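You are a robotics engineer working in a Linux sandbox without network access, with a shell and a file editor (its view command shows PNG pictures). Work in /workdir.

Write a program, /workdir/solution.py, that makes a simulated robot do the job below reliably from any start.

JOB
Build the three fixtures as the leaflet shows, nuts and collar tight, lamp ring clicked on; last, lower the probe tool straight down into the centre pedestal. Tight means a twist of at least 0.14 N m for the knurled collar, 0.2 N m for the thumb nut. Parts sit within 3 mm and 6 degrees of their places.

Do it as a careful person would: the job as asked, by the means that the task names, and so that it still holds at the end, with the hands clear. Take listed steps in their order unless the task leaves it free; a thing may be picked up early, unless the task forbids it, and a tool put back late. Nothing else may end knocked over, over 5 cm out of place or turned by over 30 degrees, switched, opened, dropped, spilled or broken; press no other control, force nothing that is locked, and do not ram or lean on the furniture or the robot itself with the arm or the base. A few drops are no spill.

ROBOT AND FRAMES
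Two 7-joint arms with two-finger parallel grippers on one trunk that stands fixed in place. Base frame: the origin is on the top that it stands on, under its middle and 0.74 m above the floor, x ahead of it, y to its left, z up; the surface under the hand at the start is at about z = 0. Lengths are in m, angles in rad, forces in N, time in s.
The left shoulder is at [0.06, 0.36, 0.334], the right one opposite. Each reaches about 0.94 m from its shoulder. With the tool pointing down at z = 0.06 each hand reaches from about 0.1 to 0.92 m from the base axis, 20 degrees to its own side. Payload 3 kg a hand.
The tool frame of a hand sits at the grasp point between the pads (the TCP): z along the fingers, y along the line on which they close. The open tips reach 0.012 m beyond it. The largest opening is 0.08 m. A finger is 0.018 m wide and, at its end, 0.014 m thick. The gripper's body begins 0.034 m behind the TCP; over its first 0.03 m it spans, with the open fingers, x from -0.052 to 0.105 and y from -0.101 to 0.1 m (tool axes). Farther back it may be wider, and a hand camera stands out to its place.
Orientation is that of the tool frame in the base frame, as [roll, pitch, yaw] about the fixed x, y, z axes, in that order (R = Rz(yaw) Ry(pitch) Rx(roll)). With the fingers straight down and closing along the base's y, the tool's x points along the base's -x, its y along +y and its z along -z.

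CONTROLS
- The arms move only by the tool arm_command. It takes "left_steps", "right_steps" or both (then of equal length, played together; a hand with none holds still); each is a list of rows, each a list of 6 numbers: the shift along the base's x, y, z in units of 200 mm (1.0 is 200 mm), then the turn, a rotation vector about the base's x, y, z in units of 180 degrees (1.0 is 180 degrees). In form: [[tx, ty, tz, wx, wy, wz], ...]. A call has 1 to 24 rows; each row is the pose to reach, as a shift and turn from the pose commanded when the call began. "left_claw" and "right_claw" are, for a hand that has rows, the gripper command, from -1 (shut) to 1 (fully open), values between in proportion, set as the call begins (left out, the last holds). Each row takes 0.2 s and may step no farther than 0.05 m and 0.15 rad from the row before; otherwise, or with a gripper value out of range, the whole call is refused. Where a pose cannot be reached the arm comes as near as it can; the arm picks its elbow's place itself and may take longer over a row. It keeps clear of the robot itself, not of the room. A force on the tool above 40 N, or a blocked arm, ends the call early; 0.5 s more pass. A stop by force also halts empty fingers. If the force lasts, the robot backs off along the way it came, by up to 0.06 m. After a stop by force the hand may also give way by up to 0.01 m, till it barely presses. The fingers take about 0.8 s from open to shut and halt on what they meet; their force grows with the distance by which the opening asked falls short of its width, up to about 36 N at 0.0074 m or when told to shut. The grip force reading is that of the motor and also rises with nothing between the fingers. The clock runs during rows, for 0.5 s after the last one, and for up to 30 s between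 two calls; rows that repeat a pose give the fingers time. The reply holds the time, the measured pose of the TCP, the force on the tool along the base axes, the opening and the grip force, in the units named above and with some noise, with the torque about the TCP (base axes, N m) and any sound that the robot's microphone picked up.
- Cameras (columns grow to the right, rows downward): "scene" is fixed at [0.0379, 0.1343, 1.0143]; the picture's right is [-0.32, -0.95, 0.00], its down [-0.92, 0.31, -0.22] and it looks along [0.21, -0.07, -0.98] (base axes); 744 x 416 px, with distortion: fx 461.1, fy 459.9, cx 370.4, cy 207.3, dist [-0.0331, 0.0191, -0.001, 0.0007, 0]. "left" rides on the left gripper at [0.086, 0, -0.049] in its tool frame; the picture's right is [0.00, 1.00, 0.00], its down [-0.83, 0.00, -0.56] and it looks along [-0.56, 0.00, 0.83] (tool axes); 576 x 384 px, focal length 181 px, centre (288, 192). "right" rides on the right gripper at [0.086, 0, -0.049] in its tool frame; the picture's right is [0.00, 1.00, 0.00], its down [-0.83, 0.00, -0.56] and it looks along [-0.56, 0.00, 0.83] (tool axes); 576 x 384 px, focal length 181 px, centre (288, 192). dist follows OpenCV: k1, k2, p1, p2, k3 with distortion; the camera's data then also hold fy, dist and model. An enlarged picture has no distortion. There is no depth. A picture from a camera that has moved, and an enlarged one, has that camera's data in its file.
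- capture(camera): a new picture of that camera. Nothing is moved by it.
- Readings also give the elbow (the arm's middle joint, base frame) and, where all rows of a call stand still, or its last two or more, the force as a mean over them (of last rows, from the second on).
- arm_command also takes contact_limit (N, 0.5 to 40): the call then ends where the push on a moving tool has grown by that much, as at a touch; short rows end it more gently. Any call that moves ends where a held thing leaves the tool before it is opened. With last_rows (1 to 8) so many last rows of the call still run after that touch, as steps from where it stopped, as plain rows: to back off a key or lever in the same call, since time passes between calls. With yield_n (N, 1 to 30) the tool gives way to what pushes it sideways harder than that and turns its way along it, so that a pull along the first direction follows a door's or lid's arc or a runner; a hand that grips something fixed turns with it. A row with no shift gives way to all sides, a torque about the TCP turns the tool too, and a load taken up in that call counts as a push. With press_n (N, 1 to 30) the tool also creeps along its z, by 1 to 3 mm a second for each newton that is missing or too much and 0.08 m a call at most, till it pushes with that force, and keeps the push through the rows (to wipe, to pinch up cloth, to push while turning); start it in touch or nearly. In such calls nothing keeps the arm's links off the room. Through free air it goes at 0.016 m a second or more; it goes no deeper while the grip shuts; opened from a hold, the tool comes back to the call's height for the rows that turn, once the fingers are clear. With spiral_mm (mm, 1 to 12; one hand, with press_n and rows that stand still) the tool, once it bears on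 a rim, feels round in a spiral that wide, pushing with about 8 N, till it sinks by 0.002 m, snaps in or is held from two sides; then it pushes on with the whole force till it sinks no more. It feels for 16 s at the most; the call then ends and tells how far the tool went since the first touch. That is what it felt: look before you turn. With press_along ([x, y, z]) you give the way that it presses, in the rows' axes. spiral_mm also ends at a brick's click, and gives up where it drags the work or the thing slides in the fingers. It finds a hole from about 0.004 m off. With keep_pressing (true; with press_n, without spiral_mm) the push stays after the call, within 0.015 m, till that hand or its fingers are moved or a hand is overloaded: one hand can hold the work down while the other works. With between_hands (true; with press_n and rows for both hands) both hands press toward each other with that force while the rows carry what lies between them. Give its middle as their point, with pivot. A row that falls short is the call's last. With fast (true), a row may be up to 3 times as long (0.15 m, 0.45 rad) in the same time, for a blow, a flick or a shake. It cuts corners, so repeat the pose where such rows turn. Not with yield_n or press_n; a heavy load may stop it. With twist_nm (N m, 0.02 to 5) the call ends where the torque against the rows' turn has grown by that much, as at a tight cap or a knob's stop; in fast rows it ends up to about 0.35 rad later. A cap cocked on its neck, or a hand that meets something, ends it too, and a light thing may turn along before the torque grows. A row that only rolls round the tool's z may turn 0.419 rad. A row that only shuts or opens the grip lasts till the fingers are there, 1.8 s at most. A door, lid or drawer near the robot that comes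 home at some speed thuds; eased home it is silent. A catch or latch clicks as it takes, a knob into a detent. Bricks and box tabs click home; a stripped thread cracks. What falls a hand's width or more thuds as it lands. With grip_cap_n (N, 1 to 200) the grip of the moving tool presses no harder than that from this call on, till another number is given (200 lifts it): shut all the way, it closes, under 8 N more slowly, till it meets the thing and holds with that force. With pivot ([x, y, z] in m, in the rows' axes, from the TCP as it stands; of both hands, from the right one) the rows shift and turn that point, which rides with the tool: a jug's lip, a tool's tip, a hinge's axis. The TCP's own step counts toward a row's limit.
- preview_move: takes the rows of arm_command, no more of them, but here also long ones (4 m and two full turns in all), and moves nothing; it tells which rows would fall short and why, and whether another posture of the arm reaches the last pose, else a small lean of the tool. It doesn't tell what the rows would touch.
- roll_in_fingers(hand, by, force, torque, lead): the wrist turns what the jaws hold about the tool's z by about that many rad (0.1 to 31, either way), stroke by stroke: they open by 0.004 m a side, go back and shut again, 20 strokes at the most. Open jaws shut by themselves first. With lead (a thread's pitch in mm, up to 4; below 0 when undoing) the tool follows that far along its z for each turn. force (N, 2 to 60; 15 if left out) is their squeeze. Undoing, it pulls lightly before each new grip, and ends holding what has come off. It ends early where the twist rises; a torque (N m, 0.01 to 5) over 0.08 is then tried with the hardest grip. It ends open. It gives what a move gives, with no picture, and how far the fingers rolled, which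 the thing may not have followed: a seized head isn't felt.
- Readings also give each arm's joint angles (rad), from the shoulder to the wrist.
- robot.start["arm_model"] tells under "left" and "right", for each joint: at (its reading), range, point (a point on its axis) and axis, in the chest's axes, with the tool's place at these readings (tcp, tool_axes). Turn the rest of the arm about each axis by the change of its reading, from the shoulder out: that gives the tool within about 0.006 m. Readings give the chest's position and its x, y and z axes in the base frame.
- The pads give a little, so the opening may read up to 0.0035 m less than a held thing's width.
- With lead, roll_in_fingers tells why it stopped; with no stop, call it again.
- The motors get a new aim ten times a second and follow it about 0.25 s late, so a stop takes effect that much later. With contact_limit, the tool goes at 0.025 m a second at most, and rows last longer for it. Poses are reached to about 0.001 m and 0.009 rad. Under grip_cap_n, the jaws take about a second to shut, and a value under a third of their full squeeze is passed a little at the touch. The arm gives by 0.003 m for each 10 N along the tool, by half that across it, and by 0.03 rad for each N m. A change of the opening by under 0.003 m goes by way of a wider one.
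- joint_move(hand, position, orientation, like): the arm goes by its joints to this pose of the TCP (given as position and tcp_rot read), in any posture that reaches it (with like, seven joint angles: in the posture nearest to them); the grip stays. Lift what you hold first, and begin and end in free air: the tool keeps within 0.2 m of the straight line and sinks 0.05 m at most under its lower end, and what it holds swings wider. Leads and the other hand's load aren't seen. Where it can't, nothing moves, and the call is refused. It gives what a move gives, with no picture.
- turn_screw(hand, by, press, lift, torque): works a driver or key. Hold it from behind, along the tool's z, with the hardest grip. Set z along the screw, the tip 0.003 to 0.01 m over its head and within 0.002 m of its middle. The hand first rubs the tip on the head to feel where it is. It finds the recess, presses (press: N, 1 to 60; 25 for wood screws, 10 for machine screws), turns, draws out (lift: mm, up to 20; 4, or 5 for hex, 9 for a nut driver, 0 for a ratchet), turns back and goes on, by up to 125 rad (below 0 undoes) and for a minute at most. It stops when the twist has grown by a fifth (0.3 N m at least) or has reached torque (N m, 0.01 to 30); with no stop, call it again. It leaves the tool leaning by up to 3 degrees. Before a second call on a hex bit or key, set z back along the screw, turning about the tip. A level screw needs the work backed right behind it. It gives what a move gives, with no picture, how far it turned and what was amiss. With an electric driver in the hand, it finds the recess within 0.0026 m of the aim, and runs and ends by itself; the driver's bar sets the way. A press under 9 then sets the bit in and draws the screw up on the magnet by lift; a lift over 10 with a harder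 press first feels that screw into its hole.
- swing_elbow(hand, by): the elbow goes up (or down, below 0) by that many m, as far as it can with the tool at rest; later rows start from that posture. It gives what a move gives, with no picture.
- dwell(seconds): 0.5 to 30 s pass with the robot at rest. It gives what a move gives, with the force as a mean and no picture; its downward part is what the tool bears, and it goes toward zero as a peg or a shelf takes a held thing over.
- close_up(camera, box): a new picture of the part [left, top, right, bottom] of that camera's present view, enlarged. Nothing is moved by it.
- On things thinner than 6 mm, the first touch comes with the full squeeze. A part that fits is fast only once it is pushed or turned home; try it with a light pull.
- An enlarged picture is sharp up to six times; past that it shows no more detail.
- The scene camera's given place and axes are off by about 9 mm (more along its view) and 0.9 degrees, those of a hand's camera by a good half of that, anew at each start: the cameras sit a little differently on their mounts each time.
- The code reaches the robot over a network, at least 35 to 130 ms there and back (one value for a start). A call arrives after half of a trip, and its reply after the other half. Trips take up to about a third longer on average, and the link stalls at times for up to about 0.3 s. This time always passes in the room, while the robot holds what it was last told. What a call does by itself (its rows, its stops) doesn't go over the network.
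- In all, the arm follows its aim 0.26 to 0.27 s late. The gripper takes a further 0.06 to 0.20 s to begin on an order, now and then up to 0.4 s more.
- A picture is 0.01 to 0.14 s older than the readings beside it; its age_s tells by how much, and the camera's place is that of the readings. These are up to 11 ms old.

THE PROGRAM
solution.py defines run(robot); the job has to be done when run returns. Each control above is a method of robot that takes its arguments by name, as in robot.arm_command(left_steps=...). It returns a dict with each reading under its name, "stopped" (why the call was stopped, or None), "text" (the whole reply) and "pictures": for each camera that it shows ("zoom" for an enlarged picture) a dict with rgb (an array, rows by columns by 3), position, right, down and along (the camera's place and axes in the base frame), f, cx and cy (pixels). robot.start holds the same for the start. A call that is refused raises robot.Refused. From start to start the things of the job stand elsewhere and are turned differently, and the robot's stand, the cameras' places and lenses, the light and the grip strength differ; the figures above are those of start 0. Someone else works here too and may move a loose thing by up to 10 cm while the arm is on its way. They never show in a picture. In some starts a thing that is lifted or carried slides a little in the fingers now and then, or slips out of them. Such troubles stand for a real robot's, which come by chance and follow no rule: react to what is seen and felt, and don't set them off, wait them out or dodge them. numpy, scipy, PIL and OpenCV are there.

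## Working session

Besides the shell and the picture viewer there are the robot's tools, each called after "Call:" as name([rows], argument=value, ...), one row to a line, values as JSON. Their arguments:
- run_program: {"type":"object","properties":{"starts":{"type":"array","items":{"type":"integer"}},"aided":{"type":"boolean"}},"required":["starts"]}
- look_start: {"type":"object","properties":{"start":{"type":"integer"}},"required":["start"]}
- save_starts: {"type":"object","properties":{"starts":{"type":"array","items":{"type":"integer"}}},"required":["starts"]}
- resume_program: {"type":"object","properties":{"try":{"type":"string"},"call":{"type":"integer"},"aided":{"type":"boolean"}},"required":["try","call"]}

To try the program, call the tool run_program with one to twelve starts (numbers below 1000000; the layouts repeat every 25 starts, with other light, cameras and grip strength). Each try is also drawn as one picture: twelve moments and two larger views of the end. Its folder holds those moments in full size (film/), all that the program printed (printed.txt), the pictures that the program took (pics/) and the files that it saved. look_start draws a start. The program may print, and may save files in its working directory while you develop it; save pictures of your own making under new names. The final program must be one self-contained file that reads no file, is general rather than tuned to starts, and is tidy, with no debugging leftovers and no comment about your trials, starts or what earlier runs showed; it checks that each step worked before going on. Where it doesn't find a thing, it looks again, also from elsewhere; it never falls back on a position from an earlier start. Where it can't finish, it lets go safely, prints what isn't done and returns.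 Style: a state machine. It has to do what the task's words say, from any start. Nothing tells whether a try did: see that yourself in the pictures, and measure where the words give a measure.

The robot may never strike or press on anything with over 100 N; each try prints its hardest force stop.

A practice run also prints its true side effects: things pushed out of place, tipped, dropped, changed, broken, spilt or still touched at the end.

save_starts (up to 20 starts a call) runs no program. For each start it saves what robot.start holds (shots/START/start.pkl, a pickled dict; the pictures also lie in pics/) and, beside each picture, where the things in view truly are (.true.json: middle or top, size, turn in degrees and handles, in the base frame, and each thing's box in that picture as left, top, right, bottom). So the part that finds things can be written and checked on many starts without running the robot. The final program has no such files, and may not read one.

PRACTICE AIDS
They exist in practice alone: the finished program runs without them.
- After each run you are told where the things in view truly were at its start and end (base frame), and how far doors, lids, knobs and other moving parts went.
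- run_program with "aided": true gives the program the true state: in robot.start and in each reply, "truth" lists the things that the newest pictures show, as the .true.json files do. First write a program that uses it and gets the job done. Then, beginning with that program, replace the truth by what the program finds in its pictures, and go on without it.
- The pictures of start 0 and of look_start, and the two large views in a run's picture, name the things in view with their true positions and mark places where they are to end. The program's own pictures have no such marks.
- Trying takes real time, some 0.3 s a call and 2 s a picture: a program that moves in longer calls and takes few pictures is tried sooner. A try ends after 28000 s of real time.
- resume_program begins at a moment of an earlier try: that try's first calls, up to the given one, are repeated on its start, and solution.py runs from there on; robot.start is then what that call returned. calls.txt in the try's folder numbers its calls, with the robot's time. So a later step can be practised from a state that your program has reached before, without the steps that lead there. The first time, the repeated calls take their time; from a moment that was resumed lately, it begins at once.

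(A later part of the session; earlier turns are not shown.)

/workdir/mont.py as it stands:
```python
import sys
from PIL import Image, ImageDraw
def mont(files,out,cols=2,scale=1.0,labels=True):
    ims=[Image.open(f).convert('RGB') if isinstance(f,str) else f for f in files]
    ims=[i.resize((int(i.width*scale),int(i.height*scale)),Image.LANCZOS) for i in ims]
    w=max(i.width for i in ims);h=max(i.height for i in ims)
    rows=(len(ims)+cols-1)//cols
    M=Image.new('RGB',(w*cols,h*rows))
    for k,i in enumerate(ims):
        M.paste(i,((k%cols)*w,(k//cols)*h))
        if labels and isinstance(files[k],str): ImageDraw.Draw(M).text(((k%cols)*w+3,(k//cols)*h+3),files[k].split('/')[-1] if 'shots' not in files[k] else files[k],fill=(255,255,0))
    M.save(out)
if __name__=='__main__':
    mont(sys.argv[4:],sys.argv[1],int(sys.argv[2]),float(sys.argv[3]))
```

```bash
cd /workdir && cat src/g_job.py
```

```text
# ---------------------------------------------------------------- the job

State = Enum("State", "SURVEY CALIBRATE MAP NEXT_STEP SEARCH INSPECT PLAN APPROACH DRAG GRASP CARRY RECOVER "
                      "ALIGN INSERT SCREW CLICK RELEASE CHECK GIVE_UP RETIRE DONE")

# Camera places (x, y to the arm's own side, z) and leans from which an arm overlooks its half of the table.
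LOOKOUTS = (((0.31, 0.27, 0.36), 20 * DEG), ((0.42, 0.37, 0.38), 30 * DEG), ((0.33, 0.12, 0.36), 20 * DEG))
TILES = [(left, top, left + 192, top + 128) for left in (96, 288) for top in (0, 128)]
# The order in which things are looked for, and the side of the table that is tried first.
INVENTORY = ((PARTS_RACK, 0), (TOOL_RACK, 1), (NUTS[0], 0), (NUTS[1], 1), (BLUE_RING, 0), (LAMP_RING, 0), (HOUSING, 1),
             (PEDESTAL, 1), (NEST, 1), (ROTARY, 0), (STEEL, 0), (STAND, 0), (CELL, 0), (COLLAR, 0))
# Half the side of a patch of table that is searched at once, and the middles of the patches that cover the table.
PATCH = 0.13
PATCHES = [np.array([x, y, 0]) for x in (0.13, 0.39) for y in (-0.48, -0.24, 0, 0.24, 0.48)]
ATTEMPTS = 10


class Job:
    """The state machine. Each state is the method of its name and returns the next state."""

    def __init__(self, robot):
        self.link = Link(robot)
        self.arms = [Arm(self.link, hand) for hand in HANDS]
        self.scene = Scene(self.arms)
        self.lookouts, self.tiles, self.overviews = iter(LOOKOUTS), {}, {}
        self.done, self.failures, self.fastened, self.problem = 0, 0, False, ""
        self.chosen, self.held, self.lost_at, self.unreachable = None, None, None, []

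    def run(self, state=State.SURVEY):
        while state is not State.DONE:
            state = self.enter(state)

    def enter(self, state):
        return getattr(self, state.name.lower())()

    @property
    def step(self):
        return STEPS[self.done]

    @property
    def part(self):
        return self.step.part

    @property
    def arm(self):
        return self.chosen.arm

    def retry(self, problem, state):
        """Notes a setback and goes on in that state, unless there have been too many."""
        print(f"{self.part.name}: {problem}")
        self.failures, self.problem = self.failures + 1, problem
        return state if self.failures < ATTEMPTS else State.GIVE_UP

    # ------------------------------------------------------------ moving and looking

    def travel(self, arm, *path, opening=None, rest=2):
        """Goes up, across and down to the first pose, ready for the others. Returns why it was stopped, or None."""
        load = (self.part, self.held) if self.held else None
        route = self.scene.route(arm, arm.aim, arm.joints, list(path), max(arm.opening, opening or 0), load)
        if route is None:
            return NO_WAY
        stopped = np.linalg.norm(route.up.p - arm.aim.p) > 2 * MM and arm.move(route.up, speed=0.12)
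        stopped = stopped or arm.swing(route.over, route.joints_over)
        if not stopped and len(path) > 1 and not arm.can_follow(*path):
            return NO_WAY
        return stopped or arm.move(path[0], opening=opening, rest=rest)

    def park(self, arm):
        rest = hand_pose((0.36, 0.64 * arm.side, 0.28), 20 * DEG * arm.side)
        if np.linalg.norm(arm.pose.p - rest.p) > 0.01:
            self.travel(arm, rest, rest=0)

    def make_way(self, arm):
        self.park(self.arms[arm is self.arms[0]])

    def overlook(self, arm, place, lean):
        """Pictures of the arm's half of the table from one of the lookouts."""
        arm.move(arm.pose.shifted(UP * max(0.33 - arm.pose.p[2], 0)), arm.eye_at(np.multiply(place, (1, arm.side, 1)), 0, lean), rest=3)
        self.tiles[arm] = [arm.shoot(window) for window in TILES]

    def scan(self, arm, spot):
        """Views of the patch of table round the spot."""
        self.make_way(arm)
        way = spot - arm.base
        eye = arm.base + unit(way) * np.clip(np.linalg.norm(way), 0.2, 0.36) + UP * 0.3
        if self.travel(arm, arm.eye_at(eye, arm.bearing(spot), 25 * DEG), opening=FULL_OPENING, rest=3):
            return []
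        corners = np.array([(-1, -1, 0), (-1, 1, 0), (1, -1, 0), (1, 1, 0)]) * (PATCH + self.part.size) / 2
        return [arm.view(arm.look(spot + middle + corners)) for middle in corners]

    def spot(self, kind, arm, zone=None):
        """Looks for a thing in the arm's newest overview and enters it in the scene."""
        zone = np.array([(0.08, 0), (0.53, 0.52 * arm.side)]) if zone is None else zone
        finder = find_rack if kind in (PARTS_RACK, TOOL_RACK, STAND) else find_loose
        others = self.scene.others(kind, *{STAND: [STEEL], STEEL: [STAND]}.get(kind, ()))
        fit = finder(kind, [arm.view(shot) for shot in self.tiles[arm]], zone, others)
        if fit:
            self.scene[kind] = fit.pose
            for part, u, z in SLOTS.get(kind, ()):
                self.scene[part] = fit.pose * Pose((u * MM, 0, z * MM))
        return bool(fit)

    def sight(self, arm, *things, margin=6 * MM):
        """A close view of these things (kind, pose)."""
        points = np.vstack([pose.to_world(kind.skin[::5]) for kind, pose in things])
        return arm.view(arm.look(np.vstack([points + offset for offset in step_grid((margin, margin), (margin, margin), 0)])))

    def refine(self, kind, guess, views, shift, also=()):
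        """The pose of a resting thing that may be so far from the guess."""
        views = [view.behind(self.scene.blockers(kind, guess.p) + list(also)) for view in views]
        swing = min(shift / kind.size, 6 * DEG) if kind.period else 0
        steps = step_grid((shift, 0.75 * MM), (shift, 0.75 * MM), 0, 0, 0, swing and (swing, 1.5 * DEG))
        spread = [shift, shift, 0.15 * MM, 0.003, 0.003, swing]
        return search_shape(kind.shape, guess, views, steps, spread, keep=2)

    def slanted(self, kind, guess, views):
        """The pose of a thing that may lie on or against another."""
        level = Pose.level(guess.p + UP * 6 * MM, guess.yaw)
        steps = step_grid((7.5 * MM, 1.5 * MM), (7.5 * MM, 1.5 * MM), (6 * MM, 1.5 * MM), (24 * DEG, 8 * DEG), (24 * DEG, 8 * DEG), 0)
        return search_shape(kind.shape, level, views, steps, [3 * MM] * 3 + [0.15] * 3, level.R, keep=6)

    def in_hand(self, view):
        """The held part's fit."""
        guess, shape, frame = view.hand * self.held, self.part.shape, (view.hand.R, view.hand.p)
        spread = np.array([0.5 * MM, 0.25 * MM, 0.3 * MM, 0.004, 0.01, 0.004 * bool(self.part.period)])
        firm = fit_shape(shape, guess, [view], spread, 1.2 * MM, *frame)
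        steps = step_grid((4 * MM, MM), 0, (8 * MM, MM), 0, (12 * DEG, 3 * DEG), 0)
        slid = search_shape(shape, guess, [view], steps, spread * [2, 1, 10, 1, 6, 1], *frame)
        return slid if slid.support > firm.support + 0.25 else firm

    def convincing(self, fit):
        """Whether a close look confirms a pose. Less is asked after each setback, as the light may be poor."""
        return fit.support > max(0.74 - 0.05 * self.failures, 0.55)

    def holding(self):
        return -4.5 * MM < self.arm.opening - self.chosen.grip.width < 1.5 * MM

    # ------------------------------------------------------------ getting to know the table

    def place_leaflet(self):
        self.scene[LEAFLET] = find_leaflet([arm.view(shot) for arm, shot in self.overviews.items()], self.scene[BASE_PLATE]).pose

    def survey(self):
        """Looks over the table from the next lookout, to find the base plate and the leaflet."""
        lookout = next(self.lookouts, None)
        if lookout is None:
            self.problem = "the base plate was not made out"
            return State.GIVE_UP
        for arm in self.arms:
            self.overlook(arm, *lookout)
            self.overviews[arm] = arm.shoot()
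            arm.shots.append(self.overviews[arm])
        plate = find_plate([arm.view(shot) for arm, shot in self.overviews.items()])
        if plate is None:
            return State.SURVEY
        self.scene[BASE_PLATE] = plate
        self.place_leaflet()
        return State.CALIBRATE

    def calibrate(self):
        plates = []
        for arm in self.arms:
            self.make_way(arm)
            plate, shots = self.scene[BASE_PLATE], []
            row = plate.R[:, 0] * np.sign(plate.R[1, 0]) * arm.side
            for along, roll in ((0.12, 50), (0, 50), (0, -50), (0, -150), (-0.12, -60)):
                point = plate.p + along * row + UP * 0.115
                pose = hand_pose(point, arm.bearing(point) + roll * DEG * arm.side)
                arm.move(*([] if shots else [pose.shifted(UP * 0.06)]), pose, rest=3)
                shots.append(arm.shoot((156, 62, 420, 238)))
            arm.shots += shots
            arm.match_readings()
            result = calibrate([arm.view(shot) for shot in shots], plate)
            arm.move(arm.pose.shifted(UP * 0.08))
            if result is None:
                return State.SURVEY
            arm.mount, self.scene[BASE_PLATE] = result
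            plates.append(result[1])
        self.scene[BASE_PLATE] = Pose.level((plates[0].p + plates[1].p) / 2, plates[0].yaw + wrap(plates[1].yaw - plates[0].yaw) / 2)
        return State.MAP

    def map(self):
        self.place_leaflet()
        for kind, side in INVENTORY:
            if not self.spot(kind, self.arms[side]) and kind is not STAND:
                self.spot(kind, self.arms[1 - side])
        return State.NEXT_STEP

    # ------------------------------------------------------------ fetching a part

    def next_step(self):
        if self.done == len(STEPS):
            return State.RETIRE
        self.failures, self.unreachable = 0, []
        self.fastened = not (self.step.twist or self.step.click)
        if self.part not in self.scene.things:
            return State.SEARCH
        return State.INSPECT if self.part is STEEL else State.PLAN

    def inspect(self):
        """Measures the part from two sides, since it may lie at a slant."""
        guess, views = self.scene[self.part], []
        for arm, pose in self.scene.viewpoints(self.part):
            if views and (len(views) == 2 or abs(wrap(pose.yaw - views[0].hand.yaw)) < 55 * DEG):
                continue
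            self.make_way(arm)
            if not self.travel(arm, pose):
                views.append(self.sight(arm, (self.part, guess), margin=15 * MM))
        fit = self.slanted(self.part, guess, views)
        if not self.convincing(fit):
            return self.retry("it is not where it was", State.SEARCH)
        self.scene[self.part] = fit.pose
        return State.PLAN

    def search(self):
        """Looks for the part round its last place with either arm, then all over the table."""
        known = self.scene.things.pop(self.part, None)
        centre = self.lost_at if self.lost_at is not None else (known.pose if known else self.scene[BASE_PLATE]).p * [1, 1, 0]
        self.lost_at = None
        patches = sorted(PATCHES, key=lambda patch: np.linalg.norm(patch - centre))
        for spot, rank in [(centre, 0), (centre, 1)] + [(patch, rank) for rank in (0, 1) for patch in patches]:
            views = self.scan(sorted(self.arms, key=lambda arm: np.linalg.norm(spot - arm.base))[rank], spot)
            fits = [find_loose(self.part, views, spot[:2] + [[-PATCH], [PATCH]], self.scene.others(*[STAND] * (self.part is STEEL)), foot)
                    for foot in (0, BASE_PLATE.face) if views]
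            fits += [self.refine(self.part, known.pose, views, 3 * MM)] if known and views else []
            fit = max((fit for fit in fits if fit and fit.support > 0.5), key=lambda fit: fit.support, default=None)
            if fit:
                self.scene[self.part] = fit.pose
                return State.INSPECT if self.part is STEEL else State.PLAN
        self.problem = "it was not found"
        return State.GIVE_UP

    def feasible(self, plan):
        """Whether the arm has a way to the part and on to its goal."""
        arm, opening = plan.arm, plan.grip.width + CLEARANCE
        pick, place = self.scene[self.part] * plan.grip.pose, plan.goal * plan.grip.pose
        if any(arm is other and np.linalg.norm(turn_of(pose.R.T @ pick.R)) < 4 * DEG and np.linalg.norm(pose.p - pick.p) < 8 * MM
               for other, pose in self.unreachable):
            return False
        way = self.scene.route(arm, arm.aim, arm.joints, self.descent(plan), opening)
        return bool(way and (plan.purpose is Purpose.DRAG or self.scene.route(
            arm, pick, way.joints_at_end, [place.shifted(UP * self.lift(plan)), place], opening, (self.part, plan.grip.pose.inv()))))

    def descent(self, plan):
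        pick = self.scene[self.part] * plan.grip.pose
        return [pick * HOVER, pick] + [plan.goal * plan.grip.pose] * (plan.purpose is Purpose.DRAG)

    def lift(self, plan):
        return self.step.depth + 16 * MM if plan.purpose is Purpose.SEAT else 14 * MM

    def seated(self, pose):
        error = self.scene.seat(self.step).inv() * pose
        swing = abs(wrap(error.yaw, self.part.period)) if self.part.period else 0
        return np.linalg.norm(error.p) < 2.3 * MM and max(swing, error.tilt) < 4.5 * DEG

    def plan(self):
        step, scene = self.step, self.scene
        if self.fastened and self.seated(scene[self.part]):
            self.done += 1
            return State.NEXT_STEP
        places = scene.places(step)
        plans = chain(scene.assembly_plans(step, scene[self.part], places), scene.fetch_plans(step, places), scene.drag_plans(step))
        self.chosen = next(filter(self.feasible, plans), None)
        if self.chosen:
            return State.APPROACH
        self.problem = "there is no way to grip it"
        return State.GIVE_UP

    def approach(self):
        guess, grip = self.scene[self.part], self.chosen.grip
        self.make_way(self.arm)
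        stopped = self.travel(self.arm, *self.descent(self.chosen), opening=grip.width + CLEARANCE)
        if stopped:
            self.unreachable.append((self.arm, guess * grip.pose))
            return State.PLAN if stopped == NO_WAY else self.retry(f"the arm did not get there ({stopped})", State.PLAN)
        view = self.sight(self.arm, (self.part, guess))
        fits = [self.refine(self.part, pose, [view], 6 * MM) for pose in half_turns(self.part, guess)]
        fit = max(fits, key=lambda fit: fit.support)
        if not self.convincing(fit):
            return self.retry("it is not where it was", State.SEARCH)
        self.scene[self.part] = fit.pose
        points = self.scene.obstacles(self.part, near=fit.pose.p)
        if fit is not fits[0] or self.scene.effort(self.arm, fit.pose, grip, points) == np.inf:
            return self.retry("it needs another grip", State.PLAN)
        return State.DRAG if self.chosen.purpose is Purpose.DRAG else State.GRASP

    def drag(self):
        arm, pose = self.arm, self.scene[self.part]
        start, shift = pose * self.chosen.grip.pose, (self.chosen.goal.p - pose.p) * [1, 1, 0]
        arm.settle(start.shifted(UP * 4 * MM), start.R[:, 2])
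        arm.touch(start.shifted(-UP * 6 * MM), 3)
        stopped = arm.move(arm.aim.shifted(shift), speed=0.03, press_n=5, press_along=[0, 0, -1])
        self.scene[self.part] = pose.shifted((arm.pose.p - start.p) * [1, 1, 0])
        arm.move(arm.aim.shifted(UP * 8 * MM), arm.aim.shifted(UP * 8 * MM) * HOVER, speed=0.08, rest=2)
        return self.retry("it could not be slid", State.SEARCH) if stopped else State.CHECK

    def grasp(self):
        arm, grip = self.arm, self.chosen.grip
        hand = self.scene[self.part] * grip.pose
        arm.settle(hand * Pose(UP * (self.part.height + TIP + 3 * MM - grip.pose.p[2]) / grip.pose.R[2, 2]), hand.R[:, 2])
        if arm.touch(hand, 6):
            arm.move(hand * HOVER, speed=0.1)
            return self.retry("the fingers met something on their way down", State.APPROACH)
        arm.set_opening(0)
        if not self.holding():
            arm.set_opening(grip.width + CLEARANCE)
            arm.move(hand * HOVER, speed=0.1)
            return self.retry("the fingers did not close on it", State.APPROACH)
        self.held = grip.pose.inv().shifted(arm.pose.to_local(hand.p) * [1, 0, 1])
        return State.CARRY

    def carry(self):
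        place = self.chosen.goal * self.held.inv()
        if self.travel(self.arm, place.shifted(UP * self.lift(self.chosen)), place) or not self.holding():
            return State.RECOVER
        if self.chosen.purpose is Purpose.SEAT:
            return State.ALIGN
        self.arm.touch(place.shifted(-UP * MM), 3)
        return State.RELEASE

    def recover(self):
        """After a carry that went wrong: takes the part back, or looks for it if it has left the fingers."""
        arm = self.arm
        if self.holding():
            self.unreachable.append((arm, self.scene[self.part] * self.chosen.grip.pose))
            self.chosen = self.chosen._replace(goal=self.scene[self.part], purpose=Purpose.FETCH)
            return self.retry("the way was blocked", State.CARRY)
        self.lost_at, self.held = (arm.pose * self.held).p * [1, 1, 0], None
        arm.move(arm.pose * HOVER, speed=0.1)
        return self.retry("it slipped out of the fingers", State.SEARCH)

    # ------------------------------------------------------------ putting it in

    def align(self):
        """Measures the held part and its host in one picture."""
        step, arm, goal = self.step, self.arm, self.chosen.goal
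        host = self.scene[step.host]
        on_plate = step.host is BASE_PLATE
        view = self.sight(arm, (self.part, arm.pose * self.held), (self.part, goal) if on_plate else (step.host, host))
        held = self.in_hand(view)
        self.held = view.hand.inv() * held.pose
        if not on_plate:
            fit = self.refine(step.host, host, [view], MM, [(held.pose, self.part.shape)])
            if fit.support > 0.55:
                self.scene[step.host] = fit.pose
        self.chosen = self.chosen._replace(goal=Pose(self.scene.seat(step).p, goal.R))
        return State.INSERT

    def height(self):
        """How far the held part is above its goal."""
        return (self.arm.pose * self.held).p[2] - self.chosen.goal.p[2]

    def insert(self):
        step, arm = self.step, self.arm
        seated, allowed = self.chosen.goal * self.held.inv(), step.thread + 2.2 * MM
        arm.settle(seated.shifted(UP * (step.depth + 1.5 * MM)))
        self.link.heard = ""
        arm.touch(seated.shifted(-UP * 6 * MM), 7)
        before = np.inf
        while self.holding() and allowed < self.height() < before - 1.5 * MM:
            before = self.height()
            arm.move(arm.aim, rest=2, press_n=10, press_along=[0, 0, -1], spiral_mm=min(2 + self.failures, 4))
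        if not self.holding():
            return State.RECOVER
        if self.height() > allowed:
            arm.move(arm.aim.shifted(UP * (self.lift(self.chosen) - self.height())), speed=0.04, rest=2)
            return self.retry("it did not go in", State.ALIGN)
        return State.SCREW if step.twist else State.CLICK if step.click else State.RELEASE

    def screw(self):
        for _ in range(5):
            reply = self.link.call("roll_in_fingers", hand=self.arm.hand, by=31, force=20, torque=self.step.twist * 1.5, lead=1.0)
            self.arm.aim = self.arm.pose
            if reply["stopped"] or "stopped:" in reply["text"]:
                break
        self.fastened = "rose to the torque" in reply["text"]
        return State.RELEASE

    def click(self):
        """Presses on the part, unless it has already been heard to snap on."""
        if "snap" not in self.link.heard:
            self.arm.move(self.arm.aim, rest=10, press_n=self.step.click, press_along=[0, 0, -1])
        self.fastened = "snap" in self.link.heard
        return State.RELEASE

    def release(self):
        arm, goal = self.arm, self.chosen.goal
        self.scene[self.part] = Pose(np.r_[(arm.pose * self.held).p[:2], goal.p[2]], goal.R)
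        self.held = None
        arm.set_opening(max(self.chosen.grip.width + CLEARANCE, arm.opening))
        arm.move(arm.pose * HOVER, speed=0.08, rest=2)
        return State.CHECK

    def check(self):
        """Looks at the part where it was left."""
        guess, purpose = self.scene[self.part], self.chosen.purpose
        fit = self.refine(self.part, guess, [self.sight(self.arm, (self.part, guess))], (9 if purpose is Purpose.DRAG else 3) * MM)
        if not self.convincing(fit):
            return self.retry("it is not where it was left", State.INSPECT if purpose is Purpose.SEAT else State.SEARCH)
        self.scene[self.part] = fit.pose
        if purpose is Purpose.SEAT and not (self.fastened and self.seated(fit.pose)):
            return self.retry("it is not firmly in its place", State.INSPECT)
        return State.PLAN

    # ------------------------------------------------------------ ending

    def give_up(self):
        """Puts back what the hand holds, and tells what is left to do."""
        if self.held and self.holding():
            place = self.scene[self.part] * self.held.inv()
            self.travel(self.arm, place.shifted(UP * 14 * MM))
            self.arm.touch(self.arm.aim.shifted(-UP * (self.arm.aim * self.held).p[2]), 3)
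            self.arm.set_opening(self.chosen.grip.width + CLEARANCE)
        self.held = None
        print(f"Stopped at the {self.part.name}: {self.problem}.")
        print("Not done:", ", ".join(step.part.name for step in STEPS[self.done:]))
        return State.RETIRE

    def retire(self):
        for arm in self.arms:
            self.park(arm)
        return State.DONE


def run(robot):
    Job(robot).run()
```

```bash
cd /workdir && cat hooks.py lq ed.py t4.py t5.py dev.py; ls runs; ls shots | head -50
```

```text
# ======================= development hooks
import pickle, time, io, re, traceback
from PIL import Image
np.set_printoptions(precision=2, suppress=True, linewidth=200)
_LOG = open('log.txt', 'w')
_N = {'calls': 0, 'state': 0, 'pic': 0}
def log(*a):
    _print(*a, file=_LOG, flush=True)
_print = print
def show(P): return '(%.1f %.1f %.1f y%.1f t%.1f)' % (*(P.p * 1000), P.yaw / DEG, P.tilt / DEG)
def overlay(view, items, gamma=0.7):
    im = (255 * (view.smooth / 255) ** gamma).astype(np.uint8)
    for shape, pose in items:
        e = Edges(shape, pose, view, 0.6 * MM, np.clip(shape_size(shape) / 25, 0.6 * MM, 3 * MM))
        if not len(e.points): continue
        e.match(0.4 * MM); ok = (np.abs(e.errors(pose)) < np.maximum(0.45 * MM, 1.1 * e.scale)) & (e.weight > 0.25)
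        for p, o in zip(e.pixels, ok):
            cv2.circle(im, tuple(int(round(x * 16)) for x in p), 12, (0, 255, 0) if o else (255, 0, 255), -1, cv2.LINE_AA, 4)
    return Image.fromarray(im).rotate(180)
_KINDS = {k.name: k for k in [BASE_PLATE, LEAFLET, PARTS_RACK, TOOL_RACK, STAND] + [s.part for s in STEPS]}
class _P(pickle.Pickler):
    def persistent_id(s, o):
        if isinstance(o, Kind): return ('kind', o.name)
        if isinstance(o, Link): return ('link', '')
        if isinstance(o, State): return ('state', o.name)
        if isinstance(o, Purpose): return ('purpose', o.name)
        if isinstance(o, type) and o.__name__ in globals() and globals()[o.__name__] is o and o.__module__ == Pose.__module__: return ('class', o.__name__)
class _U(pickle.Unpickler):
    def persistent_load(s, i):
        return _KINDS[i[1]] if i[0] == 'kind' else s.link if i[0] == 'link' else State[i[1]] if i[0] == 'state' else Purpose[i[1]] if i[0] == 'purpose' else globals()[i[1]]
def dump(o, f): 
    with open(f, 'wb') as h: _P(h).dump(o)
_call = Link.call
def _logged(self, control, **k):
    t = time.time()
    try: r = _call(self, control, **k)
    except self.robot.Refused as e:
        log('  *REFUSED', control, e); raise
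    _N['calls'] += 1
    if control in ('capture', 'close_up'): return r
    if control == 'preview_move':
        log('   #%d preview %s' % (_N['calls'], 'ok' if 'every row is in reach' in r['text'] else r['text'][:150])); return r
    h = k.get('hand') or ('left' if 'left_steps' in k else 'right')
    opts = {a: (round(b, 3) if isinstance(b, float) else b) for a, b in k.items() if 'steps' not in a and a not in ('hand', 'position', 'orientation', 'like')}
    R = Rotation.from_euler('xyz', r[h + '_tcp_rot']).as_matrix() @ FLIP
    said = ' | '.join(l for l in r['text'].split('\n') if not re.match(r'(clock|left_|right_|chest|left joints|right joints|stops so far)', l) and l.strip())
    said = re.sub('the force on the tool changed by as much as was asked[^|]*', 'TOUCH', said).replace('; the commanded pose is now the measured one', '').replace(' tool went since the first touch', '').replace('it sank and bears again, or is held from two sides', 'SANK').replace('stopped in row', 'stop row').replace(' (right hand)', '').replace(' (left hand)', '')
    log(('  *' if said or 'press_n' in k or 'contact_limit' in k or control not in ('arm_command', 'joint_move') else '   ') + '#%d t%.0f %s%s %s %s -> %s o%.1f F%s T%s q%s %s' % (_N['calls'], r['clock'], h[0], len(k.get(h + '_steps', '')), '' if control == 'arm_command' else control, opts or '',
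        show(Pose(r[h + '_position'], R)), r[h + '_opening'] * 1000, r[h + '_wrist_force'], r[h + '_ft_torque'], str(np.round(r[h + '_joint angles'], 1).tolist()).replace(' ', ''), said[:420]))
    return r
Link.call = _logged
def _watch(name, get):
    f = getattr(Job, name)
    def g(self, *a, **k):
        r = f(self, *a, **k)
        kind, guess, views = get(self, *a, **k)
        _N['pic'] += 1
        log('  FIT%d %s %s sup %.2f n%d d=%s %s' % (_N['pic'], name, kind.name, r.support, r.count, (r.pose.p - guess.p) * 1000, show(r.pose)))
        overlay(views[0], [(kind.shape, r.pose)]).save('fit%03d.jpg' % _N['pic'], quality=88)
        dump((kind, guess, r.pose, [(v.__dict__ | {'smooth': v.smooth.round().astype(np.uint8)}) for v in views]), 'fit%03d.pkl' % _N['pic'])
        return r
    setattr(Job, name, g)
_watch('refine', lambda self, kind, guess, views, shift, also=(), **k: (kind, guess, [v.behind(self.scene.blockers(kind, guess.p) + list(also)) for v in views]))
_watch('in_hand', lambda self, view, *a, **k: (self.part, view.hand * self.held, [view]))
_watch('slanted', lambda self, kind, guess, views: (kind, guess, views))
_enter = Job.enter
STOP = lambda job, state: False
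def _entered(self, state):
    _N['state'] += 1
    if STOP(self, state): return State.DONE
    keep = {k: v for k, v in self.__dict__.items() if not (k in ('tiles', 'overviews') and state.value > State.MAP.value)}
    if state.value > State.MAP.value:
        for a in self.arms: a.shots = []
    if state.name in ('MAP', 'NEXT_STEP', 'PLAN', 'GRASP', 'ALIGN', 'INSERT', 'SCREW', 'CLICK', 'SEARCH', 'DRAG', 'CARRY', 'RELEASE'):
        dump((state, keep, dict(_N)), 'state%03d.pkl' % _N['state'])
    extra = ''
    if state is State.APPROACH: extra = '%s grip %s w%.0f goal %s %s' % (self.arm.hand, show(self.chosen.grip.pose), self.chosen.grip.width * 1000, show(self.chosen.goal), self.chosen.purpose.name)
    if state is State.RELEASE and self.held: extra = 'height %.2f' % (self.height() * 1000)
    log('S%d #%d %s %s real %.0f %s' % (_N['state'], _N['calls'], state.name, self.part.name if self.done < len(STEPS) else '', time.time() - _T0, extra))
    r = _enter(self, state)
    if state is State.MAP:
        for k, t in self.scene.things.items(): log('    ', k.name, show(t.pose))
    return r
Job.enter = _entered
def print(*a):
    _print(*a); log('PRINT', *a)
_T0 = time.time()
RESUME = None
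def run(robot):
    try:
        if RESUME is None:
            return Job(robot).run()
        import base64, zlib
        u = _U(io.BytesIO(zlib.decompress(base64.b64decode(RESUME)))); u.link = Link(robot)
        state, keep, n = u.load(); _N.update(n); _N['state'] -= 1
        job = Job.__new__(Job); job.tiles, job.overviews = {}, {}; job.__dict__.update(keep)
        if 'left_position' not in robot.start: u.link.call('dwell', seconds=0.5)
        resumed(job, state)
    except Exception:
        log(traceback.format_exc()); raise
def resumed(job, state): job.run(state)
_ih = Job.in_hand
def _in_hand(self, view):
    r = _ih(self, view)
    guess, shape, frame = view.hand * self.held, self.part.shape, (view.hand.R, view.hand.p)
    spread = np.array([0.5 * MM, 0.25 * MM, 0.3 * MM, 0.004, 0.01, 0.004 * bool(self.part.period)])
    slid = search_shape(shape, guess, [view], step_grid((4 * MM, MM), 0, (8 * MM, MM), 0, (12 * DEG, 3 * DEG), 0), spread * [2, 1, 10, 1, 6, 1], *frame)
    log('    slid %.2f %.2f' % (r.support, slid.support), view.hand.to_local(slid.pose.p) * 1000 - self.held.p * 1000, turn_of(guess.R.T @ slid.pose.R) / DEG)
    return r
Job.in_hand = _in_hand
#!/bin/bash
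# lq dir [from-pattern] [n] : compact log from the first line that matches
W=${W:-210} ./lg $1 | grep -vE "FIT.*sup (0.[89]|1)" | sed -E 's/grip \([^)]*\) //; s/stop row [0-9]+: //; s/([0-9]\.[0-9]{2})[0-9]{5,}/\1/g; s/the force on the tool passed its limit at 40 N.*/40N!/' | sed -n "/${2:-S}/,\$p" | head -${3:-40}
def sub(f,a,b):
    f='src/'+f if '/' not in f and f[1]=='_' else f
    s=open(f).read(); assert s.count(a)==1,(f,a[:60],s.count(a)); open(f,'w').write(s.replace(a,b))
def between(f,a,b,new):
    f='src/'+f if '/' not in f and f[1]=='_' else f
    s=open(f).read(); assert s.count(a)==1,(f,a,s.count(a)); i=s.index(a); j=s.index(b,i+1) if b else len(s); open(f,'w').write(s[:i]+new+s[j:])
from dev import *
import time,sys
class FakeRobot:
    def __init__(s,st): s.start=pickle.load(open(f'shots/{st}/start.pkl','rb'))
_old=open('t4old.py').read() if os.path.exists('t4old.py') else ''
def job_of(st):
    job=Job(FakeRobot(st)); sc=job.scene
    ks={k.name:k for k in [BASE_PLATE,LEAFLET,PARTS_RACK,TOOL_RACK,STAND]+[s.part for s in STEPS]}
    for n,(p,R) in pickle.load(open(f'cache/map{st}.pkl','rb')).items(): sc[ks[n]]=Pose(p,R)
    if STAND not in sc.things: sc[STAND]=Pose.level((0.33,0.213,0),-90*DEG)
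    return job
if __name__=='__main__':
  cv2.setNumThreads(1)
  for st in map(int,sys.argv[1:]):
    job=job_of(st); sc=job.scene; out=[]; t0=time.time()
    for job.done,step in enumerate(STEPS):
        s=step.part.name[:6]; t1=time.time()
        for k in range(4):
            pose=sc[step.part]; r=job.plan(); p=job.chosen
            if r is not State.APPROACH: s+=' %s(%.0f,%.0f)'%(r.name,*pose.p[:2]*1000); break
            if p.purpose is Purpose.SEAT:
                g=[room(x*p.grip.pose,p.grip.width+CLEARANCE,sc.obstacles(step.part))*1000 for x in(pose,p.goal)]
                s+=' %s'%(p.arm.hand[0].upper())+(' gap%.0f/%.0f'%tuple(g) if min(g)<5 else ''); break
            s+=' %s-%s%.0f'%(p.purpose.name.lower(),p.arm.hand[0],p.grip.pose.tilt/DEG)+(str(((p.goal.p-pose.p)[:2]*1000).round()) if p.purpose is Purpose.DRAG else ''); sc[step.part]=p.goal
        sc[step.part]=Pose.level((sc[step.host]*step.seat).p,-90*DEG); (len(s)>9 or time.time()-t1>4) and out.append(s+' %.0fs'%(time.time()-t1))
    print(st,'; '.join(out),'%.0fs'%(time.time()-t0),flush=True)
from dev import *
import sys,time
def pic(f):
    d=json.load(open(f[:-4]+'.json')); d['rgb']=np.array(Image.open(f).convert('RGB')); return d
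def view(f):
    p=pic(f); hand=given_camera(p)*CAMERA.inv(); return View(p,hand,CAMERA,[(hand,gripper(0.08))])
def overviews():
    for d in sorted(glob.glob('runs/0[12]*_start*')):
        fs=[f for f in sorted(glob.glob(d+'/pics/*.png')) if f.endswith(('left.png','right.png')) and '000_' not in f][:2]
        if len(fs)==2: yield d,[view(f) for f in fs]
if __name__=='__main__':
  for d,vs in overviews():
    out=d
    for v in vs:
        fits=[fit_shape(BASE_PLATE.shape,pose,[v],[0.01,0.01,0,0,0,0.05],6*MM) for pose in islice(candidates(BASE_PLATE,[v],np.array([(0.15,-0.3),(0.5,0.3)])),4)]
        out+=' | '+' '.join('%.2f(%d,%d,%d)'%(f.support,*f.pose.p[:2]*1000,f.pose.yaw/DEG) for f in fits)
    print(out)
"""helpers for offline work"""
import pickle,glob,os
from PIL import Image
from mont import mont
_src=''.join(open(f).read() for f in sorted(glob.glob('/workdir/src/[a-y]_*.py')))
exec(compile(_src,'solution_src','exec'))
np.set_printoptions(precision=2,suppress=True,linewidth=200)
def overlay(view,items,gamma=0.7,crop=None,scale=1,size=None):
    im=(255*(view.smooth/255)**gamma).astype(np.uint8)
    if scale!=1: im=cv2.resize(im,None,fx=scale,fy=scale,interpolation=cv2.INTER_CUBIC)
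    allp=[]
    for shape,pose in items:
        e=Edges(shape,pose,view,0.6*MM,np.clip(shape_size(shape)/25,0.6*MM,3*MM))
        if not len(e.points): continue
        e.match(0.4*MM); ok=(np.abs(e.errors(pose))<np.maximum(0.45*MM,1.1*e.scale))&(e.weight>0.25)
        allp.append(e.pixels)
        for p,o in zip(e.pixels,ok):
            cv2.circle(im,tuple(int(round(x*16)) for x in (p+.5)*scale-.5),12,(0,255,0) if o else (255,0,255),-1,cv2.LINE_AA,4)
    I=Image.fromarray(im)
    if crop and allp:
        a=np.vstack(allp)*scale; lo=a.min(0)-crop; hi=a.max(0)+crop
        I=I.crop((int(max(lo[0],0)),int(max(lo[1],0)),int(min(hi[0],I.width)),int(min(hi[1],I.height))))
    if size:
        k=min(size[0]/I.width,size[1]/I.height); I=I.resize((int(I.width*k),int(I.height*k)),Image.LANCZOS)
    return I.rotate(180)
def show(P): return '(%.1f %.1f %.1f yaw %.1f tilt %.1f)'%(*(P.p*1000),P.yaw/DEG,P.tilt/DEG)
import json
def load(start):
    f=sorted(glob.glob(f'/workdir/runs/01[01]_start{start}/shots.pkl'))[-1]
    return pickle.load(open(f,'rb'))
class FakeArm(Arm):
    def __init__(s,S,h):
        s.hand=h; s.side=1 if h=='left' else -1; s.mount=CAMERA; s.S=[x for x in S if x['hand']==h]
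        for x in s.S:
            seen=given_camera(x['pic'])*CAMERA.inv()
            x['shot']=Shot(x['pic'],Pose(x['read'] if 'read' in x else seen.p-x['bias'],seen.R),x['opening'])
        s.shots=[x['shot'] for x in s.S if x['tag'] in('full','cal')]; s.match_readings()
    def views(s,tag): return [s.view(x['shot']) for x in s.S if x['tag']==tag]
def arms(st):
    S=load(st); A={h:FakeArm(S,h) for h in HANDS}
    f=f'/workdir/cache/mounts{st}.pkl'
    if os.path.exists(f):
        M=pickle.load(open(f,'rb'))
        for h in HANDS: A[h].mount=Pose(*M[h])
    return A
def truth(start):
    T={}
    for f in glob.glob(f'/workdir/shots/{start}/pics/*.true.json'):
        for t in json.load(open(f))['things']: T[t['name']+(('L' if t['centre'][1]>0 else 'R') if 'nut' in t['name'] else '')]=t
    return T
002_start0
003_start0
004_start0
005_start0
006_start0
007_start0
008_start0
009_start0
010_start0
010_start1
011_start10
011_start11
011_start2
011_start3
011_start4
011_start5
011_start6
011_start7
011_start8
011_start9
012_start7
013_start7
014_start3
015_start3
016_start3
017_start3
018_start3
019_start3
020_start5
021_start3
022_start3
023_start3
024_start3
025_start3
026_start3
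027_start3
028_start0
028_start3
029_start0
029_start1
029_start2
029_start5
029_start6
029_start7
030_start3
0
1
10
11
2
3
4
5
6
7
8
9
```

```bash
cd /workdir && ls v | head -80; ls runs/028_start3 | head -20; ls runs/028_start3/film; ls cache; cat lg; cat x.py
```

```text
a.png
b.png
c.png
d.png
calls.txt
film
film.png
fit001.jpg
fit001.pkl
fit002.jpg
fit002.pkl
fit003.jpg
fit003.pkl
fit004.jpg
fit004.pkl
fit005.jpg
fit005.pkl
fit006.jpg
fit006.pkl
fit007.jpg
fit007.pkl
fit008.jpg
fit008.pkl
fit009.jpg
00_0s.png
01_33s.png
02_58s.png
03_115s.png
04_146s.png
05_189s.png
06_251s.png
07_320s.png
08_395s.png
09_489s.png
10_675s.png
11_801s.png
a.txt
b.txt
det.pkl
map0.pkl
map1.pkl
map10.pkl
map11.pkl
map2.pkl
map3.pkl
map4.pkl
map5.pkl
map6.pkl
map7.pkl
map8.pkl
map9.pkl
mounts0.pkl
mounts1.pkl
mounts10.pkl
mounts11.pkl
mounts2.pkl
mounts3.pkl
mounts4.pkl
mounts5.pkl
mounts6.pkl
mounts7.pkl
mounts8.pkl
mounts9.pkl
#!/bin/bash
# compact log of the newest (or given) try
d=${1:-$(ls -d runs/*_start* | tail -1)}; grep -E "^S[0-9]+ #[0-9]+ (APPROACH|RELEASE|SEARCH|GIVE|DRAG|INSPECT)|^  \*|FIT|slid|PRINT|Trace|Error|File|preview [lr]" $d/log.txt | sed -E "s/'//g; s/contact_limit/cl/; s/ T\[[^]]*\]//; s/ q\[[^]]*\]//; s/ real [0-9]+//" | grep -vE "cl: 6. -> [^|]*\] *$" | cut -c1-${W:-260}
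def run(robot):
    job = Job(robot); L, R = job.arms; link = job.link
    def aimed(p, side, tilt, roll):
        return Pose(p, turn([-side * tilt * DEG, 0, 0]) @ turn(UP * roll * DEG))
    def ik(arm, pose):
        best = None
        for q5 in (-1.5, 1.5):
            for q7 in (-2.3, -0.8, 0.7):
                q = arm.chain.solve(pose, np.array([0, -0.2, 0, 2.2, q5, 1.5, q7]))
                if q is not None:
                    m = np.minimum(q - arm.chain.low, arm.chain.high - q).min()
                    if best is None or m > best[0]: best = m, q
    def rows(arm, a, b, n, **k):
        poses = [Pose(a.p + (b.p - a.p) * t, a.R) for t in np.linspace(0, 1, n + 1)[1:]]
        r = link.call('preview_move', **arm.steps(a, poses)); log('PRE', r['text'][:400])
        r = link.call('arm_command', **arm.steps(a, poses), **k)
    P = np.array([0.33, 0, 0.27])
    for (t1, r1, t2, r2, back) in ((90, 90, 90, 0, 0.008), (67, 90, 67, 0, 0.01), (45, 90, 45, 0, 0.012), (45, 90, 45, -90, 0.03)):
        a, b = aimed(P, 1, t1, r1), aimed(P, -1, t2, r2)
        a, b = a * Pose(UP * back), b * Pose(UP * back)
        log('CONFIG', t1, r1, t2, r2)
        for arm, pose in ((L, a), (R, b)):
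            far = pose * Pose(UP * 0.07)
            q = ik(arm, far); log('q', q)
            log(arm.swing(far, q)); link.call('arm_command', **arm.steps(far, [far]), **{arm.hand + '_claw': -0.35})
        rows(L, a * Pose(UP * 0.07), a, 7, contact_limit=5)
        rows(R, b * Pose(UP * 0.07), b, 14, contact_limit=5)
        link.call('capture', camera='scene'); link.call('capture', camera='right')
        log('gap', show(L.pose), show(R.pose), show(b))
        rows(L, L.pose, a * Pose(UP * 0.09), 7)
        rows(R, R.pose, b * Pose(UP * 0.09), 7)
```

View /workdir/start0/pics/000_scene.png

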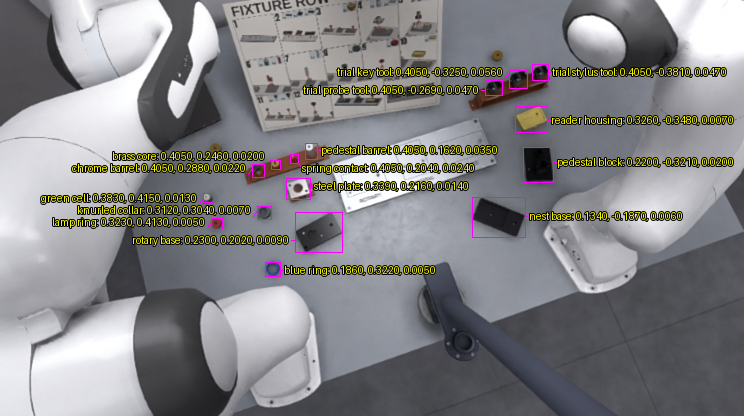

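```bash
cd /workdir && for s in 0 1 5 2; do echo "== $s"; grep -E "roll_in_fingers" runs/029_start$s/log.txt | cut -c1-520 | head -7; done; grep -E "roll_in_fingers" runs/028_start3/log.txt | cut -c1-520
```

```text
== 0
== 1
  *#168 t383 l0 roll_in_fingers {'by': 31, 'force': 20, 'torque': 0.3, 'lead': 1.0} -> (309.9 35.8 51.9 y74.2 t0.2) o37.4 F[0.0, 0.9, -0.6] T[-0.05, -0.05, 0.0] q[-0.2,0.5,0.9,2.6,-1.1,0.5,-3.3] fingers rolled: 19.897 | strokes: 7
  *#169 t445 l0 roll_in_fingers {'by': 31, 'force': 20, 'torque': 0.3, 'lead': 1.0} -> (310.0 36.1 50.6 y73.6 t0.5) o37.4 F[0.0, -0.7, -0.5] T[0.0, 0.0, 0.03] q[-0.3,0.6,1.0,2.6,-1.1,0.5,-3.3] fingers rolled: 15.708 | strokes: 6
  *#170 t509 l0 roll_in_fingers {'by': 31, 'force': 20, 'torque': 0.3, 'lead': 1.0} -> (309.3 37.6 51.8 y73.5 t0.4) o37.0 F[0.1, 0.3, 0.1] T[0.04, -0.01, 0.01] q[-0.3,0.6,1.0,2.6,-1.1,0.5,-3.3] fingers rolled: 15.708 | strokes: 6
  *#171 t573 l0 roll_in_fingers {'by': 31, 'force': 20, 'torque': 0.3, 'lead': 1.0} -> (310.7 35.0 51.5 y73.3 t0.8) o37.9 F[-0.2, 0.2, 0.1] T[-0.02, 0.02, 0.03] q[-0.3,0.6,1.0,2.6,-1.1,0.5,-3.3] fingers rolled: 15.708 | strokes: 6
  *#172 t636 l0 roll_in_fingers {'by': 31, 'force': 20, 'torque': 0.3, 'lead': 1.0} -> (310.3 36.9 51.6 y73.0 t0.4) o38.1 F[-0.5, 0.1, -0.7] T[-0.01, 0.02, 0.01] q[-0.3,0.6,1.0,2.6,-1.1,0.5,-3.3] fingers rolled: 15.708 | strokes: 6
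== 5
  *#130 t307 l0 roll_in_fingers {'by': 31, 'force': 20, 'torque': 0.3, 'lead': 1.0} -> (310.0 36.5 51.1 y74.2 t1.0) o37.6 F[-0.7, -0.5, 0.4] T[0.0, 0.01, 0.03] q[-0.2,0.5,0.9,2.6,-1.1,0.5,-3.3] fingers rolled: 19.897 | strokes: 7
  *#131 t368 l0 roll_in_fingers {'by': 31, 'force': 20, 'torque': 0.3, 'lead': 1.0} -> (310.0 36.7 51.0 y73.2 t1.0) o37.7 F[-0.2, 0.3, 0.3] T[-0.04, 0.01, 0.0] q[-0.2,0.5,0.9,2.6,-1.1,0.5,-3.3] fingers rolled: 15.708 | strokes: 6
  *#132 t445 l0 roll_in_fingers {'by': 31, 'force': 20, 'torque': 0.3, 'lead': 1.0} -> (309.9 35.9 52.1 y156.7 t1.8) o37.5 F[0.0, 0.6, -0.5] T[0.01, 0.02, -0.01] q[0.0,0.4,0.7,2.6,-1.0,0.3,-1.9] fingers rolled: 11.083 | strokes: 8
  *#133 t496 l0 roll_in_fingers {'by': 31, 'force': 20, 'torque': 0.3, 'lead': 1.0} -> (309.7 37.5 54.2 y72.7 t1.7) o0.0 F[-0.6, 1.4, 3.4] T[-0.04, 0.09, -0.05] q[-0.2,0.5,0.9,2.6,-1.1,0.5,-3.3] stopped: the force on the tool passed its limit at 40 N (the readings are from after the stop) | fingers rolled: 10.263 | strokes: 7
== 2
  *#146 t335 l0 roll_in_fingers {'by': 31, 'force': 20, 'torque': 0.3, 'lead': 1.0} -> (309.9 36.3 55.2 y74.3 t0.8) o37.4 F[0.4, 0.4, -0.2] T[0.0, 0.0, -0.01] q[-0.2,0.5,0.9,2.6,-1.1,0.5,-3.3] fingers rolled: 19.897 | strokes: 7
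  *#147 t396 l0 roll_in_fingers {'by': 31, 'force': 20, 'torque': 0.3, 'lead': 1.0} -> (310.0 36.7 53.1 y74.3 t0.7) o37.4 F[-0.4, 0.4, 0.1] T[0.01, 0.04, 0.01] q[-0.3,0.5,1.0,2.6,-1.1,0.5,-3.3] fingers rolled: 15.708 | strokes: 6
  *#148 t460 l0 roll_in_fingers {'by': 31, 'force': 20, 'torque': 0.3, 'lead': 1.0} -> (310.1 37.1 51.0 y-110.2 t1.2) o37.1 F[-0.5, -0.2, -0.4] T[0.01, 0.03, 0.01] q[0.3,0.3,0.5,2.6,-0.6,0.2,-0.5] fingers rolled: 9.896 | strokes: 6 | stopped: the twist at the wrist rose to the torque asked for
  *#189 t586 l0 roll_in_fingers {'by': 31, 'force': 20, 'torque': 0.3, 'lead': 1.0} -> (310.0 -208.7 50.7 y69.4 t0.8) o37.5 F[-0.4, 0.4, -0.3] T[0.02, 0.02, -0.01] q[0.4,0.9,0.9,1.9,-1.0,0.8,-3.3] fingers rolled: 19.722 | strokes: 7
  *#190 t648 l0 roll_in_fingers {'by': 31, 'force': 20, 'torque': 0.3, 'lead': 1.0} -> (310.1 -208.5 48.5 y69.1 t1.2) o37.5 F[-0.3, 0.5, -0.4] T[-0.03, -0.02, 0.03] q[0.3,0.9,0.9,1.9,-1.0,0.8,-3.3] fingers rolled: 15.708 | strokes: 6
  *#191 t712 l0 roll_in_fingers {'by': 31, 'force': 20, 'torque': 0.3, 'lead': 1.0} -> (309.9 -208.6 49.4 y134.3 t1.6) o37.3 F[-1.3, 0.6, -0.5] T[-0.02, 0.04, -0.05] q[0.5,0.8,0.7,1.9,-0.8,0.7,-2.3] fingers rolled: 10.996 | strokes: 6 | stopped: the twist at the wrist rose to the torque asked for
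  *#301 t577 r0 roll_in_fingers {'by': 31, 'force': 20, 'torque': 0.21, 'lead': 1.0} -> (310.3 -49.6 66.7 y-95.3 t1.0) o41.3 F[-0.1, -0.1, 0.1] T[0.04, -0.01, 0.02] q[1.7,0.3,-0.7,2.7,0.7,0.3,2.1] fingers rolled: 18.151 | strokes: 7
  *#302 t600 r0 roll_in_fingers {'by': 31, 'force': 20, 'torque': 0.21, 'lead': 1.0} -> (309.9 -49.5 65.8 y105.5 t1.0) o41.3 F[0.9, -0.2, 0.3] T[-0.01, -0.01, 0.02] q[0.8,0.2,0.0,2.7,0.0,0.2,-1.0] fingers rolled: 0.541 | strokes: 2 | stopped: the twist at the wrist rose to the torque asked for
```

```bash
cd /workdir && for s in 2 6 7; do echo "== $s"; cat runs/029_start$s/printed.txt | uniq -c | head -14; done; ./lq runs/029_start2 "DRAG" 30
```

```text
== 2
      1 Stopped at the steel plate: there is no way to grip it.
      1 Not done: steel plate, brass core, blue ring, spring contact, green cell, pedestal barrel, knurled collar, lamp ring, reader housing, key tool, stylus tool, probe tool
== 6
      1 nest base: it is not where it was left
      1 steel plate: it is not where it was
      1 steel plate: it is not where it was left
     10 blue ring: it needs another grip
      1 Stopped at the blue ring: it needs another grip.
      1 Not done: blue ring, spring contact, green cell, pedestal barrel, knurled collar, lamp ring, reader housing, key tool, stylus tool, probe tool
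== 7
      1 nest base: it is not where it was left
      9 nest base: it needs another grip
      1 Stopped at the nest base: it needs another grip.
      1 Not done: nest base, first thumb nut, second thumb nut, chrome barrel, steel plate, brass core, blue ring, spring contact, green cell, pedestal barrel, knurled collar, lamp ring, reader housing, key tool, stylus tool, probe tool
S32 #98 APPROACH nest base right w-8 goal (197.5 -227.5 -0.0 y-69.1 t0.0) DRAG
  FIT13 refine nest base sup 0.59 n248 d=[ 0.03  0.3  -0.16] (177.4 -261.8 -0.2 y110.9 t0.0)
S33 #102 DRAG nest base 
  *#104 t204 r4  {cl: 3} -> (178.3 -260.6 23.8 y39.8 t40.0) o0.0 F[1.0, -0.9, 0.9] TOUCH
  *#105 t206 r7  {press_n: 5, press_along: [0, 0, -1]} -> (198.2 -226.2 23.5 y39.7 t40.0) o0.0 F[0.2, -1.6, 6.9] 
S36 #107 APPROACH nest base left w52 goal (309.7 -172.3 11.7 y-90.0 t0.0) SEAT
  FIT16 refine nest base sup 0.64 n298 d=[ 0.45 -0.24 -0.1 ] (192.5 -234.2 -0.3 y110.6 t0.3)
    slid 0.93 0.96 [ 0.12 -0.03 -0.56] [ 0.02 -0.13 -0.18]
  *#125 t240 l14  {cl: 7} -> (310.0 -138.3 25.8 y-89.7 t0.2) o51.6 F[-0.5, 0.0, 0.9] TOUCH
S41 #125 RELEASE nest base height -0.11
S46 #128 APPROACH first thumb nut left w24 goal (309.8 35.9 24.0 y-45.0 t0.0) SEAT
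    slid 0.97 0.97 [ 0.36  0.12 -0.42] [-0.   -0.05  0.  ]
  *#145 t270 l9  {cl: 7} -> (310.4 35.5 54.4 y-44.9 t0.1) o24.0 F[-0.9, 1.9, -1.1] TOUCH
  *#146 t335 l0 roll_in_fingers {by: 31, force: 20, torque: 0.3, lead: 1.0} -> (309.9 36.3 55.2 y74.3 t0.8) o37.4 F[0.4, 0.4, -0.2] fingers rolled: 19.897 | strokes: 7
  *#147 t396 l0 roll_in_fingers {by: 31, force: 20, torque: 0.3, lead: 1.0} -> (310.0 36.7 53.1 y74.3 t0.7) o37.4 F[-0.4, 0.4, 0.1] fingers rolled: 15.708 | strokes: 6
  *#148 t460 l0 roll_in_fingers {by: 31, force: 20, torque: 0.3, lead: 1.0} -> (310.1 37.1 51.0 y-110.2 t1.2) o37.1 F[-0.5, -0.2, -0.4] fingers rolled: 9.896 | strokes: 6 | stopped: the twist at the wrist rose 
S52 #148 RELEASE first thumb nut height 3.65
S57 #151 APPROACH second thumb nut right w24 goal (190.0 -50.0 0.0 y95.3 t0.0) FETCH
  *#167 t491 r6  {cl: 3} -> (189.8 -50.0 24.0 y65.0 t14.8) o23.7 F[0.2, 0.4, -0.4] TOUCH
S60 #167 RELEASE second thumb nut height 0.10
S63 #170 APPROACH second thumb nut left w24 goal (309.7 -209.0 24.4 y90.0 t0.0) SEAT
    slid 0.98 0.98 [-0.08  0.11 -0.29] [-0.02 -0.01 -0.  ]
  *#188 t522 l9  {cl: 7} -> (310.4 -209.4 53.9 y-59.8 t0.2) o23.4 F[-0.4, 0.3, 0.7] TOUCH
  *#189 t586 l0 roll_in_fingers {by: 31, force: 20, torque: 0.3, lead: 1.0} -> (310.0 -208.7 50.7 y69.4 t0.8) o37.5 F[-0.4, 0.4, -0.3] fingers rolled: 19.722 | strokes: 7
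  *#190 t648 l0 roll_in_fingers {by: 31, force: 20, torque: 0.3, lead: 1.0} -> (310.1 -208.5 48.5 y69.1 t1.2) o37.5 F[-0.3, 0.5, -0.4] fingers rolled: 15.708 | strokes: 6
  *#191 t712 l0 roll_in_fingers {by: 31, force: 20, torque: 0.3, lead: 1.0} -> (309.9 -208.6 49.4 y134.3 t1.6) o37.3 F[-1.3, 0.6, -0.5] fingers rolled: 10.996 | strokes: 6 | stopped: the twist at the wrist rose
S69 #191 RELEASE second thumb nut height 1.45
S74 #194 APPROACH chrome barrel left w20 goal (310.0 82.1 15.8 y-90.0 t0.0) SEAT
  FIT28 in_hand chrome barrel sup 0.69 n246 d=[ 0.23  0.14 -0.27] (310.5 82.2 40.5 y-90.0 t0.4)
    slid 0.69 0.85 [ 2.52  0.37 -1.28] [ 0.74 -1.01 -0.  ]
```

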